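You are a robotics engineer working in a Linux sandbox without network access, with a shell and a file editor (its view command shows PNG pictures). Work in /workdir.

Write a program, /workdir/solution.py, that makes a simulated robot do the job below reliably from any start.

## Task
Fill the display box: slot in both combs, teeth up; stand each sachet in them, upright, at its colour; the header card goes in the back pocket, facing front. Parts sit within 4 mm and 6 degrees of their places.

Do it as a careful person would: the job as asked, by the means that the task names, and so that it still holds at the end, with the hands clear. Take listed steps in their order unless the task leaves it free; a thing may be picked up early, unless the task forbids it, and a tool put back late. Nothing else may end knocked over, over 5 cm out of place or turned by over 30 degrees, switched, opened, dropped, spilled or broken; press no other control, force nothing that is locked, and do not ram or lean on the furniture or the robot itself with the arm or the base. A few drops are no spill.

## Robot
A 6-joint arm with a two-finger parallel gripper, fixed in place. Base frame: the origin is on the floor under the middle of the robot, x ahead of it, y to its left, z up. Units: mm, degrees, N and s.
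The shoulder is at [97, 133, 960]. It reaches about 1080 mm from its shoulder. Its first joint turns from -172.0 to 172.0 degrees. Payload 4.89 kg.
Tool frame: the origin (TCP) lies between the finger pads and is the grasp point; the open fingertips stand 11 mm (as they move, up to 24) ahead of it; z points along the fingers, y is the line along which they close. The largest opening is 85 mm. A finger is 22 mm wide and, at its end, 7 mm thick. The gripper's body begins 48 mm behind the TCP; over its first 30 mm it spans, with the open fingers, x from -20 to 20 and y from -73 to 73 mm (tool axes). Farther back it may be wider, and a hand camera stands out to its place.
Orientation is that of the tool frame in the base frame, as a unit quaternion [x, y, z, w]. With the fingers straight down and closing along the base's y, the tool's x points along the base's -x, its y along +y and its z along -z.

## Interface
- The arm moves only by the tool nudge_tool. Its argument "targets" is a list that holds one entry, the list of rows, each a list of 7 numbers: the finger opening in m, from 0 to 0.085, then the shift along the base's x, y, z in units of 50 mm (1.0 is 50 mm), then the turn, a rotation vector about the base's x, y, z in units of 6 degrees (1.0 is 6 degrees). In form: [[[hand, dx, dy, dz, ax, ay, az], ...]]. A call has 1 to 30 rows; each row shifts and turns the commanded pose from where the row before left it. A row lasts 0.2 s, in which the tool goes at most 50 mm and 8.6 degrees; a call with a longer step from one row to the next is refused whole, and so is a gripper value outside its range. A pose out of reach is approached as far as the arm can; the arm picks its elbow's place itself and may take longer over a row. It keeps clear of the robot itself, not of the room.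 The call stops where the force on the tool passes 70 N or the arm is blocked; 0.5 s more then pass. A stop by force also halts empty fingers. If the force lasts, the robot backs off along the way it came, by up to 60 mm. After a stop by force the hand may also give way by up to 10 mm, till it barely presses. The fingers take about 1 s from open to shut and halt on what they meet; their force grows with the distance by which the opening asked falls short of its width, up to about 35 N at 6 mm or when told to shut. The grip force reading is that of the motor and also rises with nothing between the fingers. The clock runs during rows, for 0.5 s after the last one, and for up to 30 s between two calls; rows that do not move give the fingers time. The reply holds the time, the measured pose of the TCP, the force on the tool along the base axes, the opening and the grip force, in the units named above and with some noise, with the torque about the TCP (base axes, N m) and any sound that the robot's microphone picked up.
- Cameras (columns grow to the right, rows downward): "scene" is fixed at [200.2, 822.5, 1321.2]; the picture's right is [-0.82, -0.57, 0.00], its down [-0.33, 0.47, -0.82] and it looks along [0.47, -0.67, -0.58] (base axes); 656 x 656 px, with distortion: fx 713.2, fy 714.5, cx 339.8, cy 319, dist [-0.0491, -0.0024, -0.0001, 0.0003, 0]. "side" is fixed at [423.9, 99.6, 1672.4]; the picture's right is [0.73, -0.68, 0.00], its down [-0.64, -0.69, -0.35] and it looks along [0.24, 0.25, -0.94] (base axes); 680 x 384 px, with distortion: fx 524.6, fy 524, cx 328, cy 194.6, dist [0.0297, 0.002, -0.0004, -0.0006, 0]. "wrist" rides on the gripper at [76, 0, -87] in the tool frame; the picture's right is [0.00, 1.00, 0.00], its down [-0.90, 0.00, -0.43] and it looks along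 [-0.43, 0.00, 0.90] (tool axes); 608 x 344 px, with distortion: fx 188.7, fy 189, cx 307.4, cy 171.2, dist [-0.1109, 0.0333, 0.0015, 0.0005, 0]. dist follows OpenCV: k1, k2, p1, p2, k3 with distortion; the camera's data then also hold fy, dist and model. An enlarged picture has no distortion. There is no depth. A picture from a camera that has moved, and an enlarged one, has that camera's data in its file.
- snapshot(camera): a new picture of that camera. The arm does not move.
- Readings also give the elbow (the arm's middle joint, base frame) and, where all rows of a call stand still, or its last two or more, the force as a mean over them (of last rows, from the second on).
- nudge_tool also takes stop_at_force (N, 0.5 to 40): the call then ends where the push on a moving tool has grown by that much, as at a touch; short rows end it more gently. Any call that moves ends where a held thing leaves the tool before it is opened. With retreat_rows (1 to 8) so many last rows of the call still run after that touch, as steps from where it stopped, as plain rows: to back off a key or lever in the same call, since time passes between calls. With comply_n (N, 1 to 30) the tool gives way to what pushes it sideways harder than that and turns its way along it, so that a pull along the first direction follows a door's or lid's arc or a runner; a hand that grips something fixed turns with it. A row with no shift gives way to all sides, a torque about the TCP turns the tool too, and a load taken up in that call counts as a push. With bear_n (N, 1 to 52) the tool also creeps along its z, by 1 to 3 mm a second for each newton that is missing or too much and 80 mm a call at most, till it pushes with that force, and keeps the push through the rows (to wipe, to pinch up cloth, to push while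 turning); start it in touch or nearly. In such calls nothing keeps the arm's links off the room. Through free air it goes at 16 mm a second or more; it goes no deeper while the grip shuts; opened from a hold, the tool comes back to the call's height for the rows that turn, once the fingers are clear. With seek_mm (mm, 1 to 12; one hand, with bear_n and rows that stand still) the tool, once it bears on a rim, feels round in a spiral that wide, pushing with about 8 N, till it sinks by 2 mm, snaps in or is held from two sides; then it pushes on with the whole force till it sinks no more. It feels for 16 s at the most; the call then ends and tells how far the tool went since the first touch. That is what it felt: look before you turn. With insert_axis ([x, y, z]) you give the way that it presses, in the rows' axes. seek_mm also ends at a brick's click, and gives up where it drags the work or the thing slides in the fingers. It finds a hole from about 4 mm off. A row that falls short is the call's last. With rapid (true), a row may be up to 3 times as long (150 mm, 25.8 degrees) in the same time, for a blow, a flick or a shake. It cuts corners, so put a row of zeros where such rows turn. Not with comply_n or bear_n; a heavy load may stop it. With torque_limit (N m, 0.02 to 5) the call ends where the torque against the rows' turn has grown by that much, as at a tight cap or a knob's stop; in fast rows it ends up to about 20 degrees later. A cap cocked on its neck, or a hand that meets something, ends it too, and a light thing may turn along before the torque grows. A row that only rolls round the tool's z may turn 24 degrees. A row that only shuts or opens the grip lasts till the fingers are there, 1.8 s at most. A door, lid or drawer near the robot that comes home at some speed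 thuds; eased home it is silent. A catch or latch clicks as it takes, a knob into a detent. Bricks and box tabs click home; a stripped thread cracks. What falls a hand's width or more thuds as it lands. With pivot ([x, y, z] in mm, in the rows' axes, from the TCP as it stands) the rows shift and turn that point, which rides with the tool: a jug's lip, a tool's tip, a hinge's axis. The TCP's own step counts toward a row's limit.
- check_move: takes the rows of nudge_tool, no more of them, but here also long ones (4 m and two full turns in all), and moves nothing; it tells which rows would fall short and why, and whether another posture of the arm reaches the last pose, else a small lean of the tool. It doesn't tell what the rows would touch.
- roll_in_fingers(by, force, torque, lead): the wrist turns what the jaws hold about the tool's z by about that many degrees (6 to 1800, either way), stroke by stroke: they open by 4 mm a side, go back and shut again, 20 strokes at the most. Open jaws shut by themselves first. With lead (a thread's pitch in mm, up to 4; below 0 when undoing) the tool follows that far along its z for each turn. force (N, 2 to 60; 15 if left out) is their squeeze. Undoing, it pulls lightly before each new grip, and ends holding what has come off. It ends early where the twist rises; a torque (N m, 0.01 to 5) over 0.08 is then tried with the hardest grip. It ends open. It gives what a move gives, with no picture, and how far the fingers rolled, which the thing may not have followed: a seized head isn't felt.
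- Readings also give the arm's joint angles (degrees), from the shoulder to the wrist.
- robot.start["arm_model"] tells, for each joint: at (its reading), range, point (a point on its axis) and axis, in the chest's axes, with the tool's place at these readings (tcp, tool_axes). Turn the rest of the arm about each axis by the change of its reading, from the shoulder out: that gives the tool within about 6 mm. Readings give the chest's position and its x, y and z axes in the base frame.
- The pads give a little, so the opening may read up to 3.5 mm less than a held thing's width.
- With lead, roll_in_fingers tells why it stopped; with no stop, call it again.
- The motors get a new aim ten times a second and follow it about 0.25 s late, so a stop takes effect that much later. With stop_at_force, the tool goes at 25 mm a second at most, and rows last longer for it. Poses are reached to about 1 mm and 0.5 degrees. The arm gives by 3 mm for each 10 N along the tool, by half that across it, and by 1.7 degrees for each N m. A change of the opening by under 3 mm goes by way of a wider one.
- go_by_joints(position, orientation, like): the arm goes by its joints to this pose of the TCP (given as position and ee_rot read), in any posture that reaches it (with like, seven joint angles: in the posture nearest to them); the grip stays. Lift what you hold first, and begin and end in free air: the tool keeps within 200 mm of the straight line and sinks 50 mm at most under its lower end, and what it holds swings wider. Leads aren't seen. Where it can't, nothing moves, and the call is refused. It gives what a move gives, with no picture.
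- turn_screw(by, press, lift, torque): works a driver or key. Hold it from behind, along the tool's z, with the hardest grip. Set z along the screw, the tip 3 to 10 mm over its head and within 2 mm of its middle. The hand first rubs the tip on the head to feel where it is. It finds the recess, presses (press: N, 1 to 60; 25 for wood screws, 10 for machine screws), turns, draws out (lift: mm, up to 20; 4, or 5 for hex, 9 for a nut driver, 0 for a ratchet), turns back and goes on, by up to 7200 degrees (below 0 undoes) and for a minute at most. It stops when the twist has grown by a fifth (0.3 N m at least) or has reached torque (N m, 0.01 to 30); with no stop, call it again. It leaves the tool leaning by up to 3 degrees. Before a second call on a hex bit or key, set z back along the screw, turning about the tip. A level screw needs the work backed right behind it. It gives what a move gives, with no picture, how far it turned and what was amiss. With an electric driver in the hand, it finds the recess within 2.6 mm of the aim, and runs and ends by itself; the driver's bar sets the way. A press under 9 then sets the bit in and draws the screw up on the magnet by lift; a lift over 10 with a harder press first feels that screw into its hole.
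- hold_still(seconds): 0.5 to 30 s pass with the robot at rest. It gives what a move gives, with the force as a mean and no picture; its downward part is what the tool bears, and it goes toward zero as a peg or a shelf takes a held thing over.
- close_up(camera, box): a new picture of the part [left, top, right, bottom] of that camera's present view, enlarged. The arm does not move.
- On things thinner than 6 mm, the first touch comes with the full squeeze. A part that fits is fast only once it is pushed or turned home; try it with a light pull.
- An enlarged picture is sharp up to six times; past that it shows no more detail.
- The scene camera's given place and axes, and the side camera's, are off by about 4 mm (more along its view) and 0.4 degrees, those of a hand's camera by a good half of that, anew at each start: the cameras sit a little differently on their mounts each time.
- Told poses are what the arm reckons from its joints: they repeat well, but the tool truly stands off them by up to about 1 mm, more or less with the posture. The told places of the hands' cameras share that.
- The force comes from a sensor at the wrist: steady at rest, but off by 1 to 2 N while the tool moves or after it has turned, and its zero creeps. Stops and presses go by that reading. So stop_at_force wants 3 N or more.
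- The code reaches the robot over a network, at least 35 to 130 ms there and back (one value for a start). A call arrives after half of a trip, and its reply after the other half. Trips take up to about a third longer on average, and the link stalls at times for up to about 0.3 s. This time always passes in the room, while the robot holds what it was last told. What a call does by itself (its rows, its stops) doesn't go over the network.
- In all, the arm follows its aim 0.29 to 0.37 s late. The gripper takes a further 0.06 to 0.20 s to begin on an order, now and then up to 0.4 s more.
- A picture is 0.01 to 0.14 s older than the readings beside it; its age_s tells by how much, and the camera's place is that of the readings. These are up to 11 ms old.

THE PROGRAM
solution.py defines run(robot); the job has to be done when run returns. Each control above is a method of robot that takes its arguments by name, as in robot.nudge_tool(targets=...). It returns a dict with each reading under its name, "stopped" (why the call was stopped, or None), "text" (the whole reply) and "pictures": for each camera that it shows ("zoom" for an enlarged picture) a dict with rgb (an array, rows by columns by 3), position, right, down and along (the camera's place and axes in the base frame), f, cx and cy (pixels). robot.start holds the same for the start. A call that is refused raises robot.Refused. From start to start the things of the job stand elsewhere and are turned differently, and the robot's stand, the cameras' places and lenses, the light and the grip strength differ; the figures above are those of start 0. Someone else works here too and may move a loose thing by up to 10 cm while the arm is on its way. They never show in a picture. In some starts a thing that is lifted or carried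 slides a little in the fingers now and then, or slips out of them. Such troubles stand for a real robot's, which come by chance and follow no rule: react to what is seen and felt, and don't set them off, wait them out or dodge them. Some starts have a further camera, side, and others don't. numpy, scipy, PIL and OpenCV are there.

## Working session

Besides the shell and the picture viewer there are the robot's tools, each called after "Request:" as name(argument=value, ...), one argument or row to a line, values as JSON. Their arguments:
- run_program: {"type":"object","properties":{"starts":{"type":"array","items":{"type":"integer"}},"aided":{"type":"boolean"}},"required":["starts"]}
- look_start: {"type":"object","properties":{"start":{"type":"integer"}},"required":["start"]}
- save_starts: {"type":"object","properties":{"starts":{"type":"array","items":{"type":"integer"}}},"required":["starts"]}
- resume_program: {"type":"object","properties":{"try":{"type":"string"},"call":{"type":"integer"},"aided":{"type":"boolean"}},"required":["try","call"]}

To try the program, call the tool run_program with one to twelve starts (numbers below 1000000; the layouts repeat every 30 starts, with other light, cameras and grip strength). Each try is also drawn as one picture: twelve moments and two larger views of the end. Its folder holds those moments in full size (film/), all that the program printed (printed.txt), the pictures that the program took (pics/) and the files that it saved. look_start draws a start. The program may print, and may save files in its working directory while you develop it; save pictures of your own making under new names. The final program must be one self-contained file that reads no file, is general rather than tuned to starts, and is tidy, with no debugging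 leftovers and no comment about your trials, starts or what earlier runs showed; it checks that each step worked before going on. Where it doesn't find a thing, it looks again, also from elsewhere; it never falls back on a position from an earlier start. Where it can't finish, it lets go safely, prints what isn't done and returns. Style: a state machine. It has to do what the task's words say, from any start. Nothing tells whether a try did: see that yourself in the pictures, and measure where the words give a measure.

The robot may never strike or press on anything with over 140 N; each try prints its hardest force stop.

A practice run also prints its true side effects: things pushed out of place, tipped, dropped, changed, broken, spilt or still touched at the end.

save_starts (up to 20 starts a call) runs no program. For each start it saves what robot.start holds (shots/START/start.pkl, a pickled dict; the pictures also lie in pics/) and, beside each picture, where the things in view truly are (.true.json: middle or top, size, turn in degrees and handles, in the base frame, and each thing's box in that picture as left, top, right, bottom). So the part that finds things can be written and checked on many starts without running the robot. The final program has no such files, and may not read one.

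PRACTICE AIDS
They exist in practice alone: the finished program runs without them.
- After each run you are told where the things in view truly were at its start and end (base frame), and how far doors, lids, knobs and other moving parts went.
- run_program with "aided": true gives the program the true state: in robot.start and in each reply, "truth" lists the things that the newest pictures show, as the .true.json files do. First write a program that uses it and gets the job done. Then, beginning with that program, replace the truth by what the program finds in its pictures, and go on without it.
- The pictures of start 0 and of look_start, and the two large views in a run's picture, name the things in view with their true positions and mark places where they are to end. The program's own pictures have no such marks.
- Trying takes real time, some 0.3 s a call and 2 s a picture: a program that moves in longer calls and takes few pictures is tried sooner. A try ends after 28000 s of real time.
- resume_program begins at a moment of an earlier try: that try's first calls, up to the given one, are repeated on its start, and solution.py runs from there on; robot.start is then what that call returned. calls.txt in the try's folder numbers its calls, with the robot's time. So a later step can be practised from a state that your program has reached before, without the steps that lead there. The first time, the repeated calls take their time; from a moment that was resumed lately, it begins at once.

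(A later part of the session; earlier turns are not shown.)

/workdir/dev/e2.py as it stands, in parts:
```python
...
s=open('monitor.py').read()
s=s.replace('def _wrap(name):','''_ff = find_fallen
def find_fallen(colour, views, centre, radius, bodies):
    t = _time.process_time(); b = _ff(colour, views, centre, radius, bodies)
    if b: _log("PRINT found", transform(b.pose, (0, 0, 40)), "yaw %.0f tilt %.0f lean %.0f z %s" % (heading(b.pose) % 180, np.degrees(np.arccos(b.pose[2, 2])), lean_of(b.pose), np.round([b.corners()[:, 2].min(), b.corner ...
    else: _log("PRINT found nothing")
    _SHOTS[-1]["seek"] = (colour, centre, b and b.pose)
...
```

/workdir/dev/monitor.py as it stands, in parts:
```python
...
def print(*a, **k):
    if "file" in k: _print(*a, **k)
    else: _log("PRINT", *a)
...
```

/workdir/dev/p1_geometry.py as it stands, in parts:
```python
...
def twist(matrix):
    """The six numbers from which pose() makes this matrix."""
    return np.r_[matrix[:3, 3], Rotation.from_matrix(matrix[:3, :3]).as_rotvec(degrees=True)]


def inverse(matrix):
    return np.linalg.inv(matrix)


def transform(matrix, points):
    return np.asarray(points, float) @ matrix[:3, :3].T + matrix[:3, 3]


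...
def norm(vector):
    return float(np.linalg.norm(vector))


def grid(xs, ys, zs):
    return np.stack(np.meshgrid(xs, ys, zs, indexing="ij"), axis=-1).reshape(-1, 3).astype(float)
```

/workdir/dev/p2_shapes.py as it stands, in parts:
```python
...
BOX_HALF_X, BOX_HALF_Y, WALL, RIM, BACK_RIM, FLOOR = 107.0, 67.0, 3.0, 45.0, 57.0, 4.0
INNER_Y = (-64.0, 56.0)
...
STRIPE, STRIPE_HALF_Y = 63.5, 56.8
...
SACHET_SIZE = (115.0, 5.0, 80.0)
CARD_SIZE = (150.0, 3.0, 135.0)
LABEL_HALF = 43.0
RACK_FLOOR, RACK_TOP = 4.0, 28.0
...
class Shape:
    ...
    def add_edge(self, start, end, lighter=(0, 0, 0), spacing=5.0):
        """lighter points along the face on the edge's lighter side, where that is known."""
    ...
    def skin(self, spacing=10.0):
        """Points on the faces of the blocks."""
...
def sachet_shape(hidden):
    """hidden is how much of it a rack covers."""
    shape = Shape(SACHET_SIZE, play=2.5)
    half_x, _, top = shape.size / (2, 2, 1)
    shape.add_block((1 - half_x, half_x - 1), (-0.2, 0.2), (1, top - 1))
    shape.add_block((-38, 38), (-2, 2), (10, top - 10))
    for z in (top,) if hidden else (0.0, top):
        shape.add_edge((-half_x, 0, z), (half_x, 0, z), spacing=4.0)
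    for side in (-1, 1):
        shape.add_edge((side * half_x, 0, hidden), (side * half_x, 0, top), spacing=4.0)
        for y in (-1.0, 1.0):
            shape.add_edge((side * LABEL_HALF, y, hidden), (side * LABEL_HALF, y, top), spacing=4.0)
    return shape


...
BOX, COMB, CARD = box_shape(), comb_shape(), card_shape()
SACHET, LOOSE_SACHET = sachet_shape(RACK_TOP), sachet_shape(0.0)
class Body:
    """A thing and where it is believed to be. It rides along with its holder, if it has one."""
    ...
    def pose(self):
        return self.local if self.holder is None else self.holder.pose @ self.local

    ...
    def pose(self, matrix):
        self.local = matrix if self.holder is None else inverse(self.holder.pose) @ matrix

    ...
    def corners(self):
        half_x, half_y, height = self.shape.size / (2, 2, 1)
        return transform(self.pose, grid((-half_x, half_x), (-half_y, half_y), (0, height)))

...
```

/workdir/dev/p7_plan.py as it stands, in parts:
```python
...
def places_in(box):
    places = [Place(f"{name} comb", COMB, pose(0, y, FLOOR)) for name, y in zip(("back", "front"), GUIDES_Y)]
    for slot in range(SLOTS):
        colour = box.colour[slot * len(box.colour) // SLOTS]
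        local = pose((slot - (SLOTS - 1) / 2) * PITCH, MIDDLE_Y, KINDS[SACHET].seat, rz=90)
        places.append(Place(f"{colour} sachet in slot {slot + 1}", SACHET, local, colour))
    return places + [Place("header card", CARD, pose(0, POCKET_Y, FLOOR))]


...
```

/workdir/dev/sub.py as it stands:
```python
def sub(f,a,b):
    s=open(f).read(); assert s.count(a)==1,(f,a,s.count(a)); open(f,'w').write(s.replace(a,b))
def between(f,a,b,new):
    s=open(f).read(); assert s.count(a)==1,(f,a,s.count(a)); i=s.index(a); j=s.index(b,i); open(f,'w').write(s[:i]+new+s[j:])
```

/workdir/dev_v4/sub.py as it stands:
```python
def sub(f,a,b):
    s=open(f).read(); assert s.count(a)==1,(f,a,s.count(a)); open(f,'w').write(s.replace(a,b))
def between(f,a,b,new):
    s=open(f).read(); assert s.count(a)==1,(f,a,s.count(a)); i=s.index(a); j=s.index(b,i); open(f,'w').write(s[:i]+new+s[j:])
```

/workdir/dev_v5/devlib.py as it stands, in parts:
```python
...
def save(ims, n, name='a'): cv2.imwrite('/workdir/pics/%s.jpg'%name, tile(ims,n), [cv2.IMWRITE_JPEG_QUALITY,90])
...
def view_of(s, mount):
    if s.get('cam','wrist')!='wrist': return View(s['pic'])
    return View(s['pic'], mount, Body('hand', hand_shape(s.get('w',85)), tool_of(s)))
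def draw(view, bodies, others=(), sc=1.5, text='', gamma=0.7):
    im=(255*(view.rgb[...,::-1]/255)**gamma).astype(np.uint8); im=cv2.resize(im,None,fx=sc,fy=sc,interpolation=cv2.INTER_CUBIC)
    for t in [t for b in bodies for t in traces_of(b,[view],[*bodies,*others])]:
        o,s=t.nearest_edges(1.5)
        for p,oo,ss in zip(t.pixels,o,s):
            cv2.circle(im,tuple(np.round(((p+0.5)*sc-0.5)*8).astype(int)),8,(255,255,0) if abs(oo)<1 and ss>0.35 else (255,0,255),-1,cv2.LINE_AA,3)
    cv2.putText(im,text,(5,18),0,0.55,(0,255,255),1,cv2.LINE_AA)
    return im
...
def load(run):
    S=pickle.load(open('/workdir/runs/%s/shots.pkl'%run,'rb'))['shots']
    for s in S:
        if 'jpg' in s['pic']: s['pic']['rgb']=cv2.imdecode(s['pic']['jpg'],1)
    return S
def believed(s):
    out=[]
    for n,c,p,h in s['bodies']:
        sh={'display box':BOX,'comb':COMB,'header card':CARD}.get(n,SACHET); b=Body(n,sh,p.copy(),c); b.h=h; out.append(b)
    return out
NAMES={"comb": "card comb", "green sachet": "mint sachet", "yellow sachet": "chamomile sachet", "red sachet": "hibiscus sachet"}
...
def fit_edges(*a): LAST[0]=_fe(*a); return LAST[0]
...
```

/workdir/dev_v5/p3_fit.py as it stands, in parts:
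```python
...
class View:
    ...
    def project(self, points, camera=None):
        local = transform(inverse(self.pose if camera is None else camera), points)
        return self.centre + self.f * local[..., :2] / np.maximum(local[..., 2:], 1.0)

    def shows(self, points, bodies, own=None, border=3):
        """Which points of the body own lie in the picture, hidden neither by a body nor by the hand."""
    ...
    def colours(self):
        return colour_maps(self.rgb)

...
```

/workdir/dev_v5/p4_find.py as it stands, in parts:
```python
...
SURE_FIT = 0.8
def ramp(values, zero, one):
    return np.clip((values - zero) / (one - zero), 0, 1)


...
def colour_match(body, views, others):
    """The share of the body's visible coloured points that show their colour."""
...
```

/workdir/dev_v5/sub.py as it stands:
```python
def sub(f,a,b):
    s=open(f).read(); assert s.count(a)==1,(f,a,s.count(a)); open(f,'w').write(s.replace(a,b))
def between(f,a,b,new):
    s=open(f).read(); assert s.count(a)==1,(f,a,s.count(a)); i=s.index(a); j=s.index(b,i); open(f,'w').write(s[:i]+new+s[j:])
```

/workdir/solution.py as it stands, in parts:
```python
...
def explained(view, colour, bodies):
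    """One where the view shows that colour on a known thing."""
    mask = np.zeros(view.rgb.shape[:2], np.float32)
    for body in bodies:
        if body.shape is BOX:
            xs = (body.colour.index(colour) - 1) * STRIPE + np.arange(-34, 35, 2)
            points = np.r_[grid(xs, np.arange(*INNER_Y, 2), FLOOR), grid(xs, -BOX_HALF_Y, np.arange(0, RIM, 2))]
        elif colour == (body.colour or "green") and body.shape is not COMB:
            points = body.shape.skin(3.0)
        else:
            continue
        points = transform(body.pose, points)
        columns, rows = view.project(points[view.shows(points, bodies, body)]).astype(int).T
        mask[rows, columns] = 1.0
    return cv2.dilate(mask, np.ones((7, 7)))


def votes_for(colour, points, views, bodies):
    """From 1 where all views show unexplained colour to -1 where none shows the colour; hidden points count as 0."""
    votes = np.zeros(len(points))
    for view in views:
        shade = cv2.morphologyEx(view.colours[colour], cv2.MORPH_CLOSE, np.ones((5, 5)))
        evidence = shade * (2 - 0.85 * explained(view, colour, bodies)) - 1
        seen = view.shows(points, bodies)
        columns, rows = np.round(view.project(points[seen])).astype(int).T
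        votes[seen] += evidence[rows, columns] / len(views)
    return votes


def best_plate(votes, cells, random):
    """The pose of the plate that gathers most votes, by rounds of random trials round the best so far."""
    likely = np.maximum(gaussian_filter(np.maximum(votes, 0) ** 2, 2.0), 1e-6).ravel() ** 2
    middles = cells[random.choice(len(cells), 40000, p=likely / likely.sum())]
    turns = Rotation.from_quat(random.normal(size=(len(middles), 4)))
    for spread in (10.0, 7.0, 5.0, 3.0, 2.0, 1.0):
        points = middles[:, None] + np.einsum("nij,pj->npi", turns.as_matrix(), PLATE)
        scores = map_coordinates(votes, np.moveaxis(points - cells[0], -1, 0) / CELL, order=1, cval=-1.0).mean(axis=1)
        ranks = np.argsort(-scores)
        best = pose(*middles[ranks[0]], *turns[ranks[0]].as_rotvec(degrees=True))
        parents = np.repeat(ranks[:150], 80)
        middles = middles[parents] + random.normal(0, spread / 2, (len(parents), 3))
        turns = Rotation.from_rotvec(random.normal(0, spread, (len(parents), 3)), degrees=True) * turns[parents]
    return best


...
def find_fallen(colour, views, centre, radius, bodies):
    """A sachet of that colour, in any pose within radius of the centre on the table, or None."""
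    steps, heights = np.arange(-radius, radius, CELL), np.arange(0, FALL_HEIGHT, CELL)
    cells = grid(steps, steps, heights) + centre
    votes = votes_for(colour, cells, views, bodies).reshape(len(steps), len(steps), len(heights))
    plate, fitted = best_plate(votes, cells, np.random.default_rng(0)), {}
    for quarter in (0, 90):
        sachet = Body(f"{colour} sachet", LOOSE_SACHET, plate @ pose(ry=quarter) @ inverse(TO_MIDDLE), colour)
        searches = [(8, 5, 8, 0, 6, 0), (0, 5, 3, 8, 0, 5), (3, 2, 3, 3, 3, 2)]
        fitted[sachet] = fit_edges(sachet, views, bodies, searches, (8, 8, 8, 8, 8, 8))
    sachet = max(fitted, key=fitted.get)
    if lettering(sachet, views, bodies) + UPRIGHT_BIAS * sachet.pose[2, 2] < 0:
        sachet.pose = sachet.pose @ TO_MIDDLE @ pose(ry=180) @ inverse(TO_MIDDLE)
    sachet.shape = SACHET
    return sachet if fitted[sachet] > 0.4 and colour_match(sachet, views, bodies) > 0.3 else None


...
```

View /workdir/pics/a.jpg

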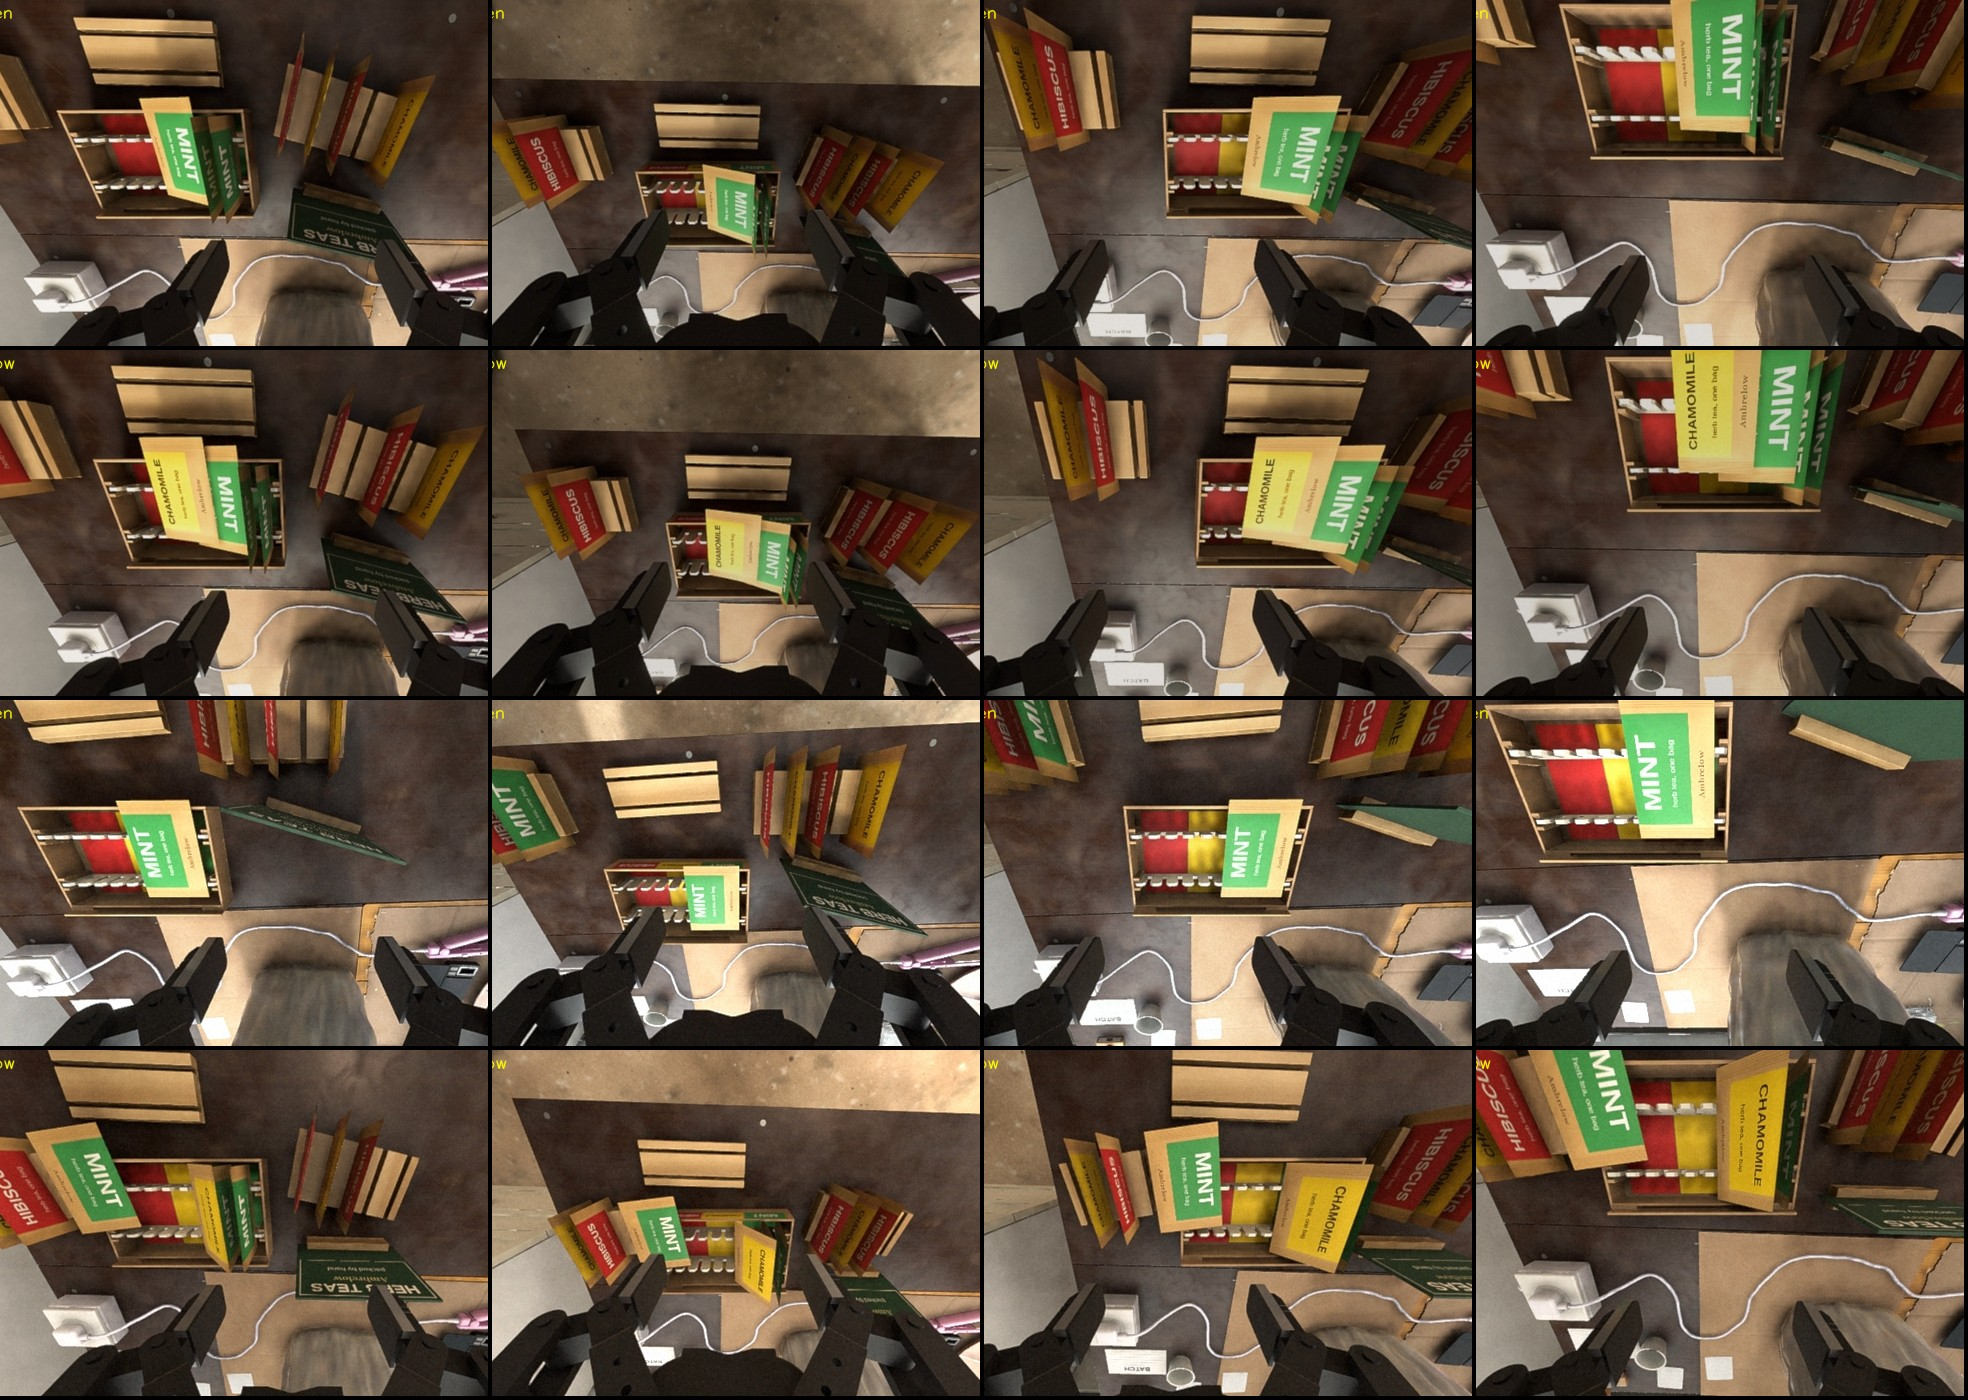

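```bash
cd /workdir/dev; cat > e3.py <<'EOF'
from sub import *
f='p2_shapes.py'
sub(f,'LABEL_HALF = 43.0','LABEL_HALF, LABEL_FOOT = 43.0, 24.0')
sub(f,'''    for z in (top,) if hidden else (0.0, top):
        shape.add_edge((-half_x, 0, z), (half_x, 0, z), spacing=4.0)
''','''    for half, z in ((half_x, 0.0), (LABEL_HALF, LABEL_FOOT), (half_x, top)):
        if z >= hidden:
            shape.add_edge((-half, 0, z), (half, 0, z), spacing=4.0)
''')
sub(f,'shape.add_edge((side * LABEL_HALF, y, hidden),','shape.add_edge((side * LABEL_HALF, y, max(hidden, LABEL_FOOT)),')
EOF
python3 e3.py; cat > p5_fallen.py <<'EOF'
# ---------------------------------------------------------------- finding a sachet that has fallen
# The views vote, cell by cell of the space, for colour that no known thing explains. A plate
# of the label's size is fitted to the votes, and then the whole sachet to its edges.

CELL, FALL_HEIGHT = 5.0, 160.0
TO_MIDDLE, TO_LABEL = pose(z=SACHET_SIZE[2] / 2), pose(z=(SACHET_SIZE[2] + LABEL_FOOT) / 2)
ON_LABEL = grid(np.linspace(-37, 37, 6), 0, np.linspace(-22, 22, 4))
OFF_LABEL = np.r_[grid((-50, 50), 0, np.linspace(-22, 22, 4)), grid(np.linspace(-37, 37, 5), 0, (-35, 35))]


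def explained(view, colour, bodies):
    """One where the view shows that colour on a known thing."""
    mask = np.zeros(view.rgb.shape[:2], np.float32)
    for body in bodies:
        if body.shape is BOX:
            xs = (body.colour.index(colour) - 1) * STRIPE + np.arange(-34, 35, 2)
            points = np.r_[grid(xs, np.arange(*INNER_Y, 2), FLOOR), grid(xs, -BOX_HALF_Y, np.arange(0, RIM, 2))]
        elif colour == (body.colour or "green") and body.shape is not COMB:
            points = body.shape.skin(3.0)
        else:
            continue
        points = transform(body.pose, points)
        columns, rows = view.project(points[view.shows(points, bodies, body)]).astype(int).T
        mask[rows, columns] = 1.0
    return cv2.dilate(mask, np.ones((7, 7)))


def votes_for(colour, points, views, bodies):
    """From 1 where all views show unexplained colour to -1 where none shows the colour; hidden points count as 0."""
    votes = np.zeros(len(points))
    for view in views:
        shade = cv2.morphologyEx(view.colours[colour], cv2.MORPH_CLOSE, np.ones((7, 7)))
        evidence = shade * (2 - 0.85 * explained(view, colour, bodies)) - 1
        seen = view.shows(points, bodies)
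        columns, rows = np.round(view.project(points[seen])).astype(int).T
        votes[seen] += evidence[rows, columns] / len(views)
    return votes


def best_label(votes, cells, random):
    """The pose of the plate that the votes favour, by rounds of random trials round the best so far."""
    likely = np.maximum(gaussian_filter(np.maximum(votes, 0) ** 2, 1.5), 1e-6).ravel() ** 2
    middles = cells[random.choice(len(cells), 40000, p=likely / likely.sum())]
    turns = Rotation.from_quat(random.normal(size=(len(middles), 4)))
    for spread in (10.0, 7.0, 5.0, 3.0, 2.0, 1.0):
        places = [middles[:, None] + np.einsum("nij,pj->npi", turns.as_matrix(), points) for points in (ON_LABEL, OFF_LABEL)]
        on, off = (map_coordinates(votes, np.moveaxis(points - cells[0], -1, 0) / CELL, order=1, cval=-1.0).mean(axis=1)
                   for points in places)
        ranks = np.argsort(0.6 * off - on)
        best = pose(*middles[ranks[0]], *turns[ranks[0]].as_rotvec(degrees=True))
        parents = np.repeat(ranks[:150], 80)
        middles = middles[parents] + random.normal(0, spread / 2, (len(parents), 3))
        turns = Rotation.from_rotvec(random.normal(0, spread, (len(parents), 3)), degrees=True) * turns[parents]
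    return best


def find_fallen(colour, views, centre, radius, bodies):
    """A sachet of that colour, in any pose within radius of the centre on the table, or None."""
    steps, heights = np.arange(-radius, radius, CELL), np.arange(0, FALL_HEIGHT, CELL)
    cells = grid(steps, steps, heights) + centre
    votes = votes_for(colour, cells, views, bodies).reshape(len(steps), len(steps), len(heights))
    label, fitted = best_label(votes, cells, np.random.default_rng(0)), {}
    for turn in (0, 180):
        sachet = Body(f"{colour} sachet", LOOSE_SACHET, label @ pose(ry=turn) @ inverse(TO_LABEL), colour)
        searches = [(6, 5, 6, 0, 5, 0), (0, 6, 3, 8, 0, 5), (3, 2, 3, 3, 3, 2)]
        fitted[sachet] = fit_edges(sachet, views, bodies, searches, (8, 8, 8, 8, 8, 8))
    sachet = max(fitted, key=fitted.get)
    sachet.shape = SACHET
    return sachet if fitted[sachet] > 0.4 and colour_match(sachet, views, bodies) > 0.3 else None
EOF
cat > t38.py <<'EOF'
import devlib
from devlib import *
C=pickle.load(open('/workdir/cases027.pkl','rb')); ims=[]
ks=list(map(int,sys.argv[1:])) or range(len(C))
rec=[]; _f=devlib.fit_edges
def fe(b,*a):
    p=b.pose.copy(); r=_f(b,*a); rec.append((b,r,p)); return r
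devlib.fit_edges=fe
def one(k):
    c=C[k]; V=[view_of(s,s['mount']) for s in c['shots']]; Bs=believed(c['shots'][-1]); rec.clear(); t=time.time()
    b=devlib.find_fallen(c['colour'],V,c['centre'],160,Bs); best,a,p0=max(rec,key=lambda r:r[1]); cen=transform(best.pose,(0,0,40))
    T=[t for t in c['truth'] if t['name']==NAMES[c['colour']+' sachet']]; tt=min(T,key=lambda t:norm(t['centre']-cen)); z=best.corners()[:,2]
    best.shape=LOOSE_SACHET
    return '%2d %s %-6s fits %s cm %.2f err %s tilt %.0f/%d h %.0f/%.0f moved %s %.0fs'%(k,'ok  ' if b else 'NONE',c['colour'],np.round([r[1] for r in rec],2),colour_match(best,V,Bs),(cen-tt['centre']).round(),np.degrees(np.arccos(best.pose[2,2])),tt['tilt'],np.ptp(z),np.ptp(tt['foot_top_z']),twist(inverse(p0)@best.pose).round(),time.time()-t), [np.r_[draw(v,[best],Bs,sc=0.8,text=str(k),gamma=1)[:,50:-50], cv2.cvtColor(cv2.resize((255*v.colours[c['colour']]).astype(np.uint8),None,fx=.8,fy=.8),cv2.COLOR_GRAY2BGR)[:,50:-50]] for v in V]
from multiprocessing import Pool
cv2.setNumThreads(0)
with Pool(2) as P: R=P.map(one,ks)
for r in R: print(r[0])
if len(R)<5: save([i for r in R for i in r[1]],4)
EOF
OMP_NUM_THREADS=1 python3 t38.py
```

```text
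 0 ok   green  fits [0.47 0.38] cm 0.54 err [-7.  7.  7.] tilt 118/64 h 42/42 moved [ 3.  9.  6.  9. -1.  0.] 11s
 1 ok   yellow fits [0.39 0.48] cm 0.71 err [ 24. -25. -22.] tilt 177/106 h 86/28 moved [ 4.  6. 12.  3. -1. -3.] 10s
 2 NONE yellow fits [0.37 0.32] cm 0.52 err [ 22. -32. -47.] tilt 9/106 h 96/28 moved [11.  1. -8. -4. -7. -2.] 10s
 3 ok   red    fits [0.48 0.42] cm 0.97 err [ 1.  0. -5.] tilt 168/106 h 81/28 moved [  2. -16.  -4.  -5.  -1.  -1.] 10s
 4 ok   green  fits [0.94 0.65] cm 1.00 err [-1. -1.  1.] tilt 90/90 h 7/5 moved [ 0.  4. -0.  1.  1. -3.] 10s
 5 ok   green  fits [0.51 0.9 ] cm 1.00 err [-0. -0.  2.] tilt 97/97 h 49/51 moved [-0.  2.  0.  2.  0. -2.] 11s
 6 ok   yellow fits [0.43 0.86] cm 0.96 err [-1.  0.  0.] tilt 55/55 h 138/138 moved [-1. -1.  1. -1. -2.  1.] 10s
 7 ok   red    fits [0.37 0.81] cm 0.82 err [-1. -0.  1.] tilt 22/21 h 117/117 moved [ 0.  1. -2.  1.  1. -1.] 10s
 8 ok   green  fits [0.49 0.93] cm 1.00 err [-0. -3.  2.] tilt 91/90 h 10/9 moved [ 0. -3.  2. -3. -0.  2.] 11s
 9 ok   yellow fits [0.79 0.59] cm 1.00 err [ 1. -2.  0.] tilt 41/40 h 64/65 moved [-1. -6. -2. -2.  1. -1.] 10s
10 ok   red    fits [0.53 0.86] cm 1.00 err [ 1. -2.  0.] tilt 52/52 h 70/72 moved [-2.  4.  2. 14. -2. -1.] 11s
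11 ok   green  fits [0.53 0.42] cm 0.50 err [ 2. -2.  8.] tilt 20/14 h 78/79 moved [ 1.  4.  4.  1.  1. -0.] 11s
12 NONE green  fits [0.24 0.3 ] cm 0.64 err [ 4. 17. 40.] tilt 151/30 h 117/72 moved [-11.  -1.  -8.   3.   3.  -2.] 11s
13 NONE green  fits [0.37 0.34] cm 0.21 err [-6.  9. 24.] tilt 72/30 h 107/72 moved [ -0. -10.  -4.  -1.  -1.   4.] 11s
14 ok   red    fits [0.79 0.53] cm 0.96 err [ 0. -1.  2.] tilt 62/61 h 43/43 moved [ 0. -3.  4. -5. -1. -1.] 10s
15 ok   green  fits [0.43 0.9 ] cm 0.89 err [-0. -1.  1.] tilt 18/18 h 111/111 moved [-9. -2.  1. -3.  7. -1.] 10s
16 NONE yellow fits [0.37 0.38] cm 0.34 err [ 5. -3. -9.] tilt 15/8 h 99/80 moved [  7.  10. -11.   2.  -3.  -1.] 10s
17 ok   red    fits [0.89 0.47] cm 1.00 err [-1. -1.  1.] tilt 89/89 h 85/86 moved [-4. -1.  2. -0.  1.  1.] 10s
18 ok   green  fits [0.86 0.56] cm 0.92 err [ 1. -0.  1.] tilt 19/19 h 95/94 moved [ 4. -1. -2. -2. -0. -0.] 11s
19 ok   yellow fits [0.77 0.45] cm 0.96 err [1. 0. 2.] tilt 20/20 h 81/83 moved [-2. 15.  0. 12.  3.  0.] 10s
20 ok   yellow fits [0.75 0.41] cm 0.64 err [ 2. -0.  2.] tilt 90/90 h 115/115 moved [0. 1. 4. 0. 0. 1.] 10s
21 ok   yellow fits [0.54 0.37] cm 0.97 err [ 2. -1. -8.] tilt 91/90 h 25/5 moved [ 3. -1. -0.  2. -4. -8.] 9s
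22 ok   red    fits [0.8  0.71] cm 1.00 err [1. 0. 2.] tilt 55/54 h 51/51 moved [-1. -7. -5. -3. -1. -1.] 9s
23 ok   green  fits [0.46 0.92] cm 0.94 err [ 0. -0.  1.] tilt 26/26 h 111/112 moved [ 0. -3.  2. -3. -1.  1.] 10s
24 ok   green  fits [0.5  0.95] cm 1.00 err [-1. -0.  0.] tilt 90/90 h 7/5 moved [ 2.  0.  1.  0. -2. -6.] 9s
25 ok   red    fits [0.91 0.42] cm 1.00 err [ 0. -0.  0.] tilt 90/89 h 38/39 moved [ 2.  1.  2. -0. -3. -2.] 9s
26 ok   green  fits [0.51 0.91] cm 1.00 err [-0. -0.  0.] tilt 90/90 h 6/5 moved [ 2. -3.  2. -3. -3. -1.] 9s
27 ok   yellow fits [0.37 0.77] cm 0.98 err [ 0. -0.  1.] tilt 16/16 h 78/78 moved [ 1. -3. -1. -2. -3.  1.] 9s
28 ok   yellow fits [0.7  0.31] cm 0.98 err [-0.  0.  1.] tilt 12/12 h 79/79 moved [ 1. -3. -5. -1. -2.  1.] 9s
29 ok   yellow fits [0.8  0.41] cm 0.73 err [-1. -1.  1.] tilt 91/90 h 7/5 moved [-2.  1. -1.  1.  0.  2.] 10s
30 ok   yellow fits [0.39 0.78] cm 0.75 err [-0. -1.  1.] tilt 90/90 h 6/5 moved [ 7.  0. -2.  1. -3.  1.] 8s
31 ok   red    fits [0.65 0.85] cm 0.92 err [-0. -1.  1.] tilt 90/90 h 6/5 moved [-1. -4.  2. -1. -0.  3.] 9s
32 ok   red    fits [0.67 0.79] cm 0.93 err [-0. -1.  0.] tilt 90/90 h 6/5 moved [-2.  0.  1. -3. -1. -2.] 9s
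33 ok   red    fits [0.82 0.28] cm 0.99 err [0. 1. 1.] tilt 21/21 h 77/77 moved [ 0. -4. -3. -3. -1. -0.] 9s
34 ok   green  fits [0.5  0.89] cm 1.00 err [ 1. -1.  1.] tilt 89/90 h 8/5 moved [-0. -4.  1. -1.  0. -3.] 9s
35 ok   green  fits [0.24 0.84] cm 0.76 err [ 1. -1.  1.] tilt 7/6 h 80/80 moved [ 14.  -6.  -3.  -4. -11.  -2.] 10s
36 NONE red    fits [0.33 0.26] cm 0.91 err [  7.  -3. -13.] tilt 22/96 h 101/38 moved [ 7.  1.  3.  2. -5. -3.] 10s
```

```bash
cd /workdir/dev; OMP_NUM_THREADS=1 python3 t38.py 0 3 16 36
```

```text
 0 ok   green  fits [0.47 0.38] cm 0.54 err [-7.  7.  7.] tilt 118/64 h 42/42 moved [ 3.  9.  6.  9. -1.  0.] 10s
 3 ok   red    fits [0.48 0.42] cm 0.97 err [ 1.  0. -5.] tilt 168/106 h 81/28 moved [  2. -16.  -4.  -5.  -1.  -1.] 9s
16 NONE yellow fits [0.37 0.38] cm 0.34 err [ 5. -3. -9.] tilt 15/8 h 99/80 moved [  7.  10. -11.   2.  -3.  -1.] 9s
36 NONE red    fits [0.33 0.26] cm 0.91 err [  7.  -3. -13.] tilt 22/96 h 101/38 moved [ 7.  1.  3.  2. -5. -3.] 8s
```

View /workdir/pics/a.jpg

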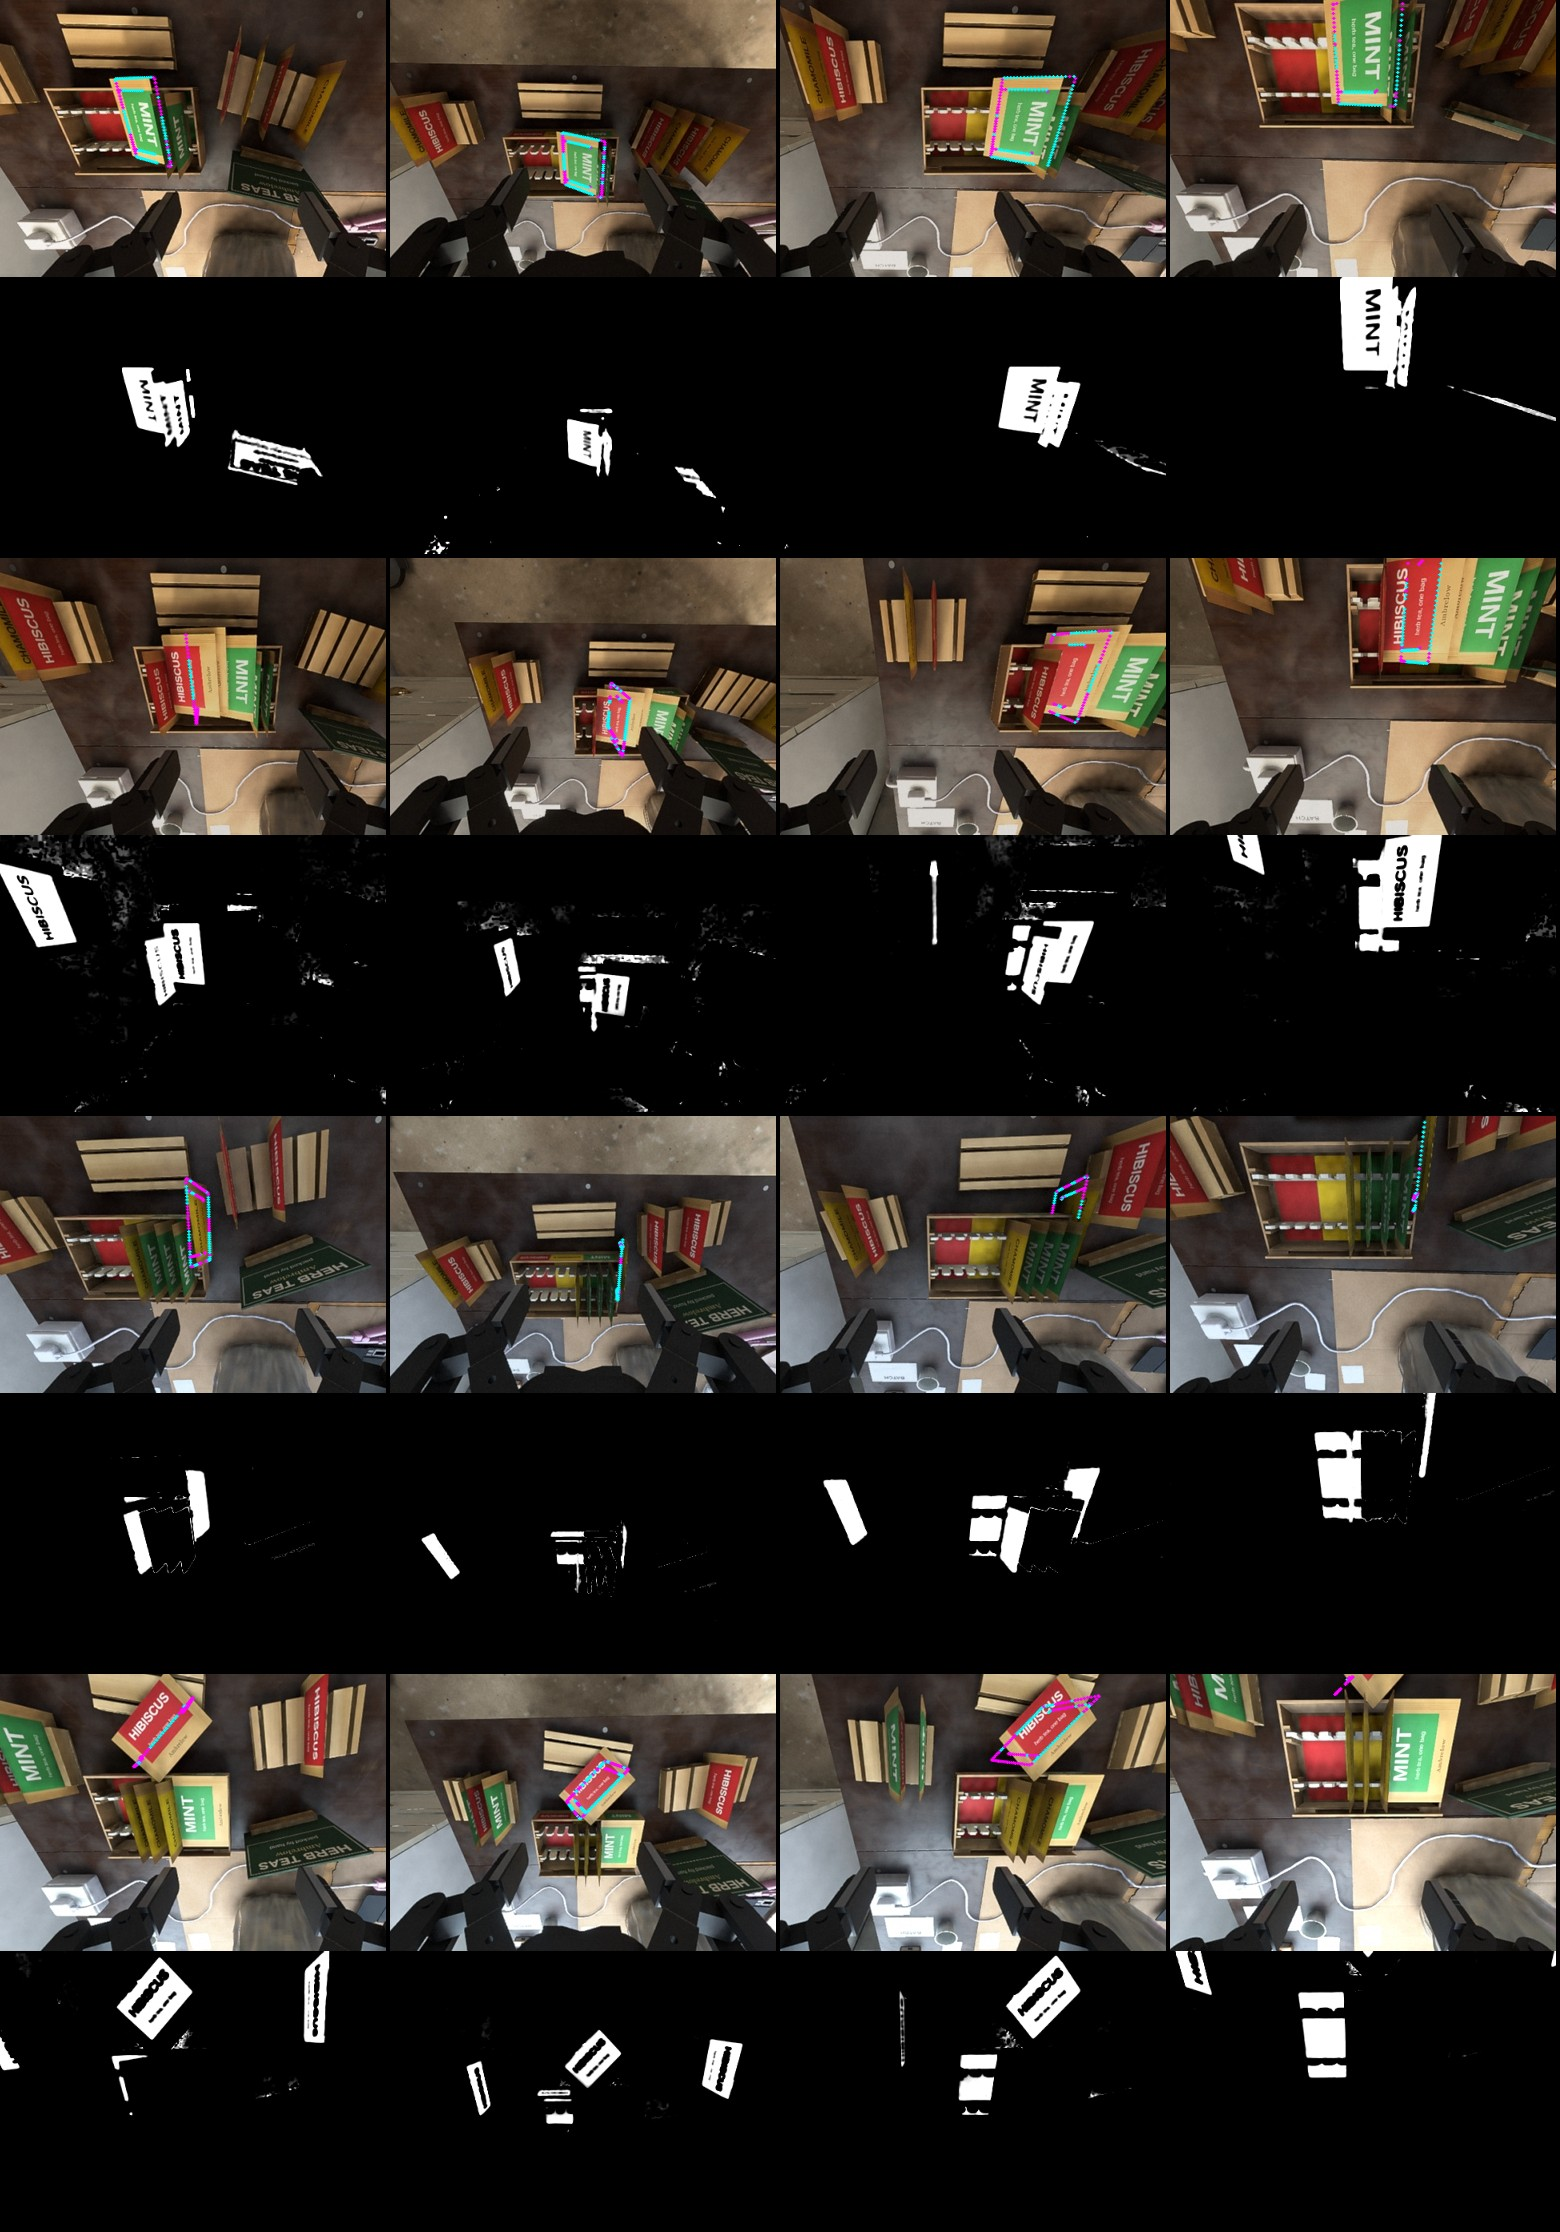

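```bash
cd /workdir/dev; cat > e4.py <<'EOF'
from sub import *
f='p5_fallen.py'
s=open(f).read(); s=s[:s.index('def best_label(')]+'''def label_poses(votes, cells, count):
    """Poses of the label that the votes favour: unlike ones among random trials, each bettered by trials round it."""
    def ranked(middles, turns):
        on, off = (map_coordinates(votes, np.moveaxis(middles[:, None] + offsets - cells[0], -1, 0) / CELL, order=1, cval=-1.0)
                   for offsets in (np.einsum("nij,pj->npi", turns.as_matrix(), points) for points in (ON_LABEL, OFF_LABEL)))
        ranks = np.argsort(0.6 * off.mean(axis=1) - on.mean(axis=1))
        return middles[ranks], turns[ranks]

    random = np.random.default_rng(0)
    likely = np.maximum(gaussian_filter(np.maximum(votes, 0) ** 2, 1.5), 1e-6).ravel() ** 2
    middles, turns = ranked(cells[random.choice(len(cells), 60000, p=likely / likely.sum())],
                            Rotation.from_quat(random.normal(size=(60000, 4))))
    for _ in range(count):
        tried = middles[:1], turns[:1]
        for spread in (7.0, 5.0, 4.0, 3.0, 2.0, 1.0):
            parents = np.arange(1500) % min(len(tried[0]), 15)
            scatter = random.normal(0, spread, (2, len(parents), 3))
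            tried = ranked(tried[0][parents] + scatter[0] / 2, Rotation.from_rotvec(scatter[1], degrees=True) * tried[1][parents])
        yield pose(*tried[0][0], *tried[1][0].as_rotvec(degrees=True))
        unlike = (np.linalg.norm(middles - middles[0], axis=1) > 25) | (np.abs(turns.apply(Y) @ turns[0].apply(Y)) < 0.9)
        middles, turns = middles[unlike], turns[unlike]


def find_fallen(colour, views, centre, radius, bodies):
    """The likeliest sachet of that colour in any pose within radius of the centre on the table, and how well it fits."""
    steps, heights = np.arange(-radius, radius, CELL), np.arange(0, FALL_HEIGHT, CELL)
    cells = grid(steps, steps, heights) + centre
    votes = votes_for(colour, cells, views, bodies).reshape(len(steps), len(steps), len(heights))
    searches, fitted = [(6, 5, 6, 0, 5, 0), (0, 6, 3, 8, 0, 5), (3, 2, 3, 3, 3, 2)], {}
    for label in label_poses(votes, cells, 6):
        for turn in (0, 180):
            sachet = Body(f"{colour} sachet", LOOSE_SACHET, label @ pose(ry=turn) @ inverse(TO_LABEL), colour)
            fitted[sachet] = fit_edges(sachet, views, bodies, searches, (8, 8, 8, 8, 8, 8))
            fitted[sachet] *= ramp(colour_match(sachet, views, bodies), 0.0, 0.5)
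        if max(fitted.values()) > SURE_FIT:
            break
    sachet = max(fitted, key=fitted.get)
    sachet.shape = SACHET
    return sachet, fitted[sachet]
'''
s=s.replace('cv2.MORPH_CLOSE, np.ones((7, 7))','cv2.MORPH_CLOSE, np.ones((11, 11))')
open(f,'w').write(s)
s=open('t38.py').read().replace("b=devlib.find_fallen(c['colour'],V,c['centre'],160,Bs); best,a,p0=max(rec,key=lambda r:r[1])","best,a=devlib.find_fallen(c['colour'],V,c['centre'],160,Bs); b=a>0.6; p0=[r[2] for r in rec if r[0] is best][0]").replace("np.round([r[1] for r in rec],2)","np.round([len(rec)]+sorted(r[1] for r in rec)[::-1][:2],2)")
open('t38.py','w').write(s)
EOF
python3 e4.py; OMP_NUM_THREADS=1 python3 t38.py | cut -c1-100
```

```text
 0 ok   green  fits [2.   0.91 0.8 ] cm 1.00 err [ 0. -1.  1.] tilt 63/64 h 41/42 moved [ 2.  5.  7.
 1 ok   yellow fits [12.    0.68  0.52] cm 0.84 err [ 0. -1.  1.] tilt 105/106 h 27/28 moved [  5. -
 2 ok   yellow fits [12.    0.68  0.36] cm 0.82 err [ 0. -0.  1.] tilt 106/106 h 27/28 moved [-6.  9
 3 ok   red    fits [12.    0.76  0.76] cm 1.00 err [1. 0. 1.] tilt 105/106 h 27/28 moved [ 2. -7.  
 4 ok   green  fits [2.   0.94 0.64] cm 1.00 err [-1. -1.  1.] tilt 90/90 h 7/5 moved [ 0.  3.  0.  
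 5 ok   green  fits [2.   0.9  0.51] cm 1.00 err [-0. -0.  2.] tilt 96/97 h 49/51 moved [ 1. -3.  0.
 6 ok   yellow fits [2.   0.86 0.45] cm 0.96 err [-1.  0.  0.] tilt 55/55 h 138/138 moved [-1.  2.  
 7 ok   red    fits [2.   0.81 0.26] cm 0.82 err [-1. -0.  1.] tilt 22/21 h 117/117 moved [ 2.  2. -
 8 ok   green  fits [2.   0.93 0.49] cm 1.00 err [-0. -3.  2.] tilt 91/90 h 10/9 moved [ 1.  2.  2. 
 9 ok   yellow fits [12.    0.79  0.79] cm 1.00 err [ 1. -2.  0.] tilt 41/40 h 64/65 moved [-3. -7. 
10 ok   red    fits [2.   0.86 0.65] cm 1.00 err [ 1. -2.  0.] tilt 52/52 h 70/72 moved [  1.  -3.  
11 ok   green  fits [12.    0.63  0.48] cm 0.98 err [ 1. -0.  1.] tilt 14/14 h 80/79 moved [-0.  9. 
12 NONE green  fits [12.    0.47  0.44] cm 0.91 err [134.  47.  10.] tilt 80/30 h 105/72 moved [ -4.
13 NONE green  fits [12.    0.36  0.35] cm 0.60 err [ 170. -108.  -22.] tilt 72/30 h 134/72 moved [ 
14 ok   red    fits [2.   0.83 0.54] cm 0.96 err [ 0. -1.  1.] tilt 61/61 h 44/43 moved [-0.  0.  3.
15 ok   green  fits [2.   0.9  0.43] cm 0.89 err [-0. -1.  1.] tilt 18/18 h 111/111 moved [10.  2.  
16 ok   yellow fits [8.   0.86 0.67] cm 0.52 err [-0. -1.  1.] tilt 172/8 h 80/80 moved [ 8. -5.  7.
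17 ok   red    fits [2.   0.89 0.47] cm 1.00 err [-1. -1.  1.] tilt 89/89 h 85/86 moved [-2. -5. -1.
18 ok   green  fits [2.   0.85 0.6 ] cm 0.92 err [ 1. -0.  1.] tilt 19/19 h 95/94 moved [ 4. -1. -2.
19 ok   yellow fits [12.    0.79  0.42] cm 0.96 err [1. 0. 2.] tilt 20/20 h 81/83 moved [ 9. 16. -2.
20 ok   yellow fits [12.    0.75  0.75] cm 0.64 err [ 2. -0.  2.] tilt 90/90 h 115/115 moved [-1. -1
21 ok   yellow fits [2.   0.88 0.5 ] cm 0.97 err [1. 0. 1.] tilt 89/90 h 7/5 moved [1. 2. 0. 1. 1. 1
22 ok   red    fits [12.   0.8  0.8] cm 1.00 err [1. 0. 2.] tilt 55/54 h 51/51 moved [ 0.  7. -4.  5
23 ok   green  fits [10.    0.9   0.48] cm 0.94 err [ 0. -0.  1.] tilt 26/26 h 111/112 moved [-6.  5
24 ok   green  fits [2.   0.95 0.51] cm 1.00 err [-1. -0.  0.] tilt 90/90 h 7/5 moved [-2. -0.  1. -
25 ok   red    fits [2.   0.91 0.43] cm 1.00 err [ 0. -0.  0.] tilt 90/89 h 37/39 moved [ 1.  5. -0.
26 ok   green  fits [8.   0.91 0.54] cm 1.00 err [-0. -0.  0.] tilt 90/90 h 6/5 moved [ 2. -3.  2. -
27 NONE yellow fits [12.    0.58  0.55] cm 0.76 err [-6.  6.  4.] tilt 30/16 h 72/78 moved [-10.   1
28 ok   yellow fits [12.    0.69  0.68] cm 0.97 err [-2.  2.  1.] tilt 16/12 h 79/79 moved [ 4. 12. 
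29 ok   yellow fits [12.    0.8   0.41] cm 0.73 err [-1. -1.  1.] tilt 91/90 h 7/5 moved [-2.  3. -1
30 ok   yellow fits [12.    0.78  0.78] cm 0.75 err [-0. -1.  1.] tilt 90/90 h 6/5 moved [ 5. -1. -2
31 ok   red    fits [2.   0.85 0.65] cm 0.92 err [-0. -1.  1.] tilt 90/90 h 6/5 moved [-1.  7.  0.  
32 ok   red    fits [12.    0.79  0.79] cm 0.93 err [-0. -1.  0.] tilt 90/90 h 6/5 moved [ 2. -2. -2
33 ok   red    fits [2.   0.84 0.57] cm 0.99 err [0. 1. 1.] tilt 21/21 h 77/77 moved [ 1. -4. -2. -2
34 ok   green  fits [2.   0.89 0.49] cm 1.00 err [ 1. -1.  1.] tilt 89/90 h 8/5 moved [ 0. -4.  0. -
35 ok   green  fits [12.    0.76  0.72] cm 1.00 err [ 1. -1.  2.] tilt 92/90 h 10/5 moved [-3. 24. -
36 ok   red    fits [2.   0.89 0.38] cm 1.00 err [ 1. -0.  2.] tilt 95/96 h 36/38 moved [-0. -3.  0.
```

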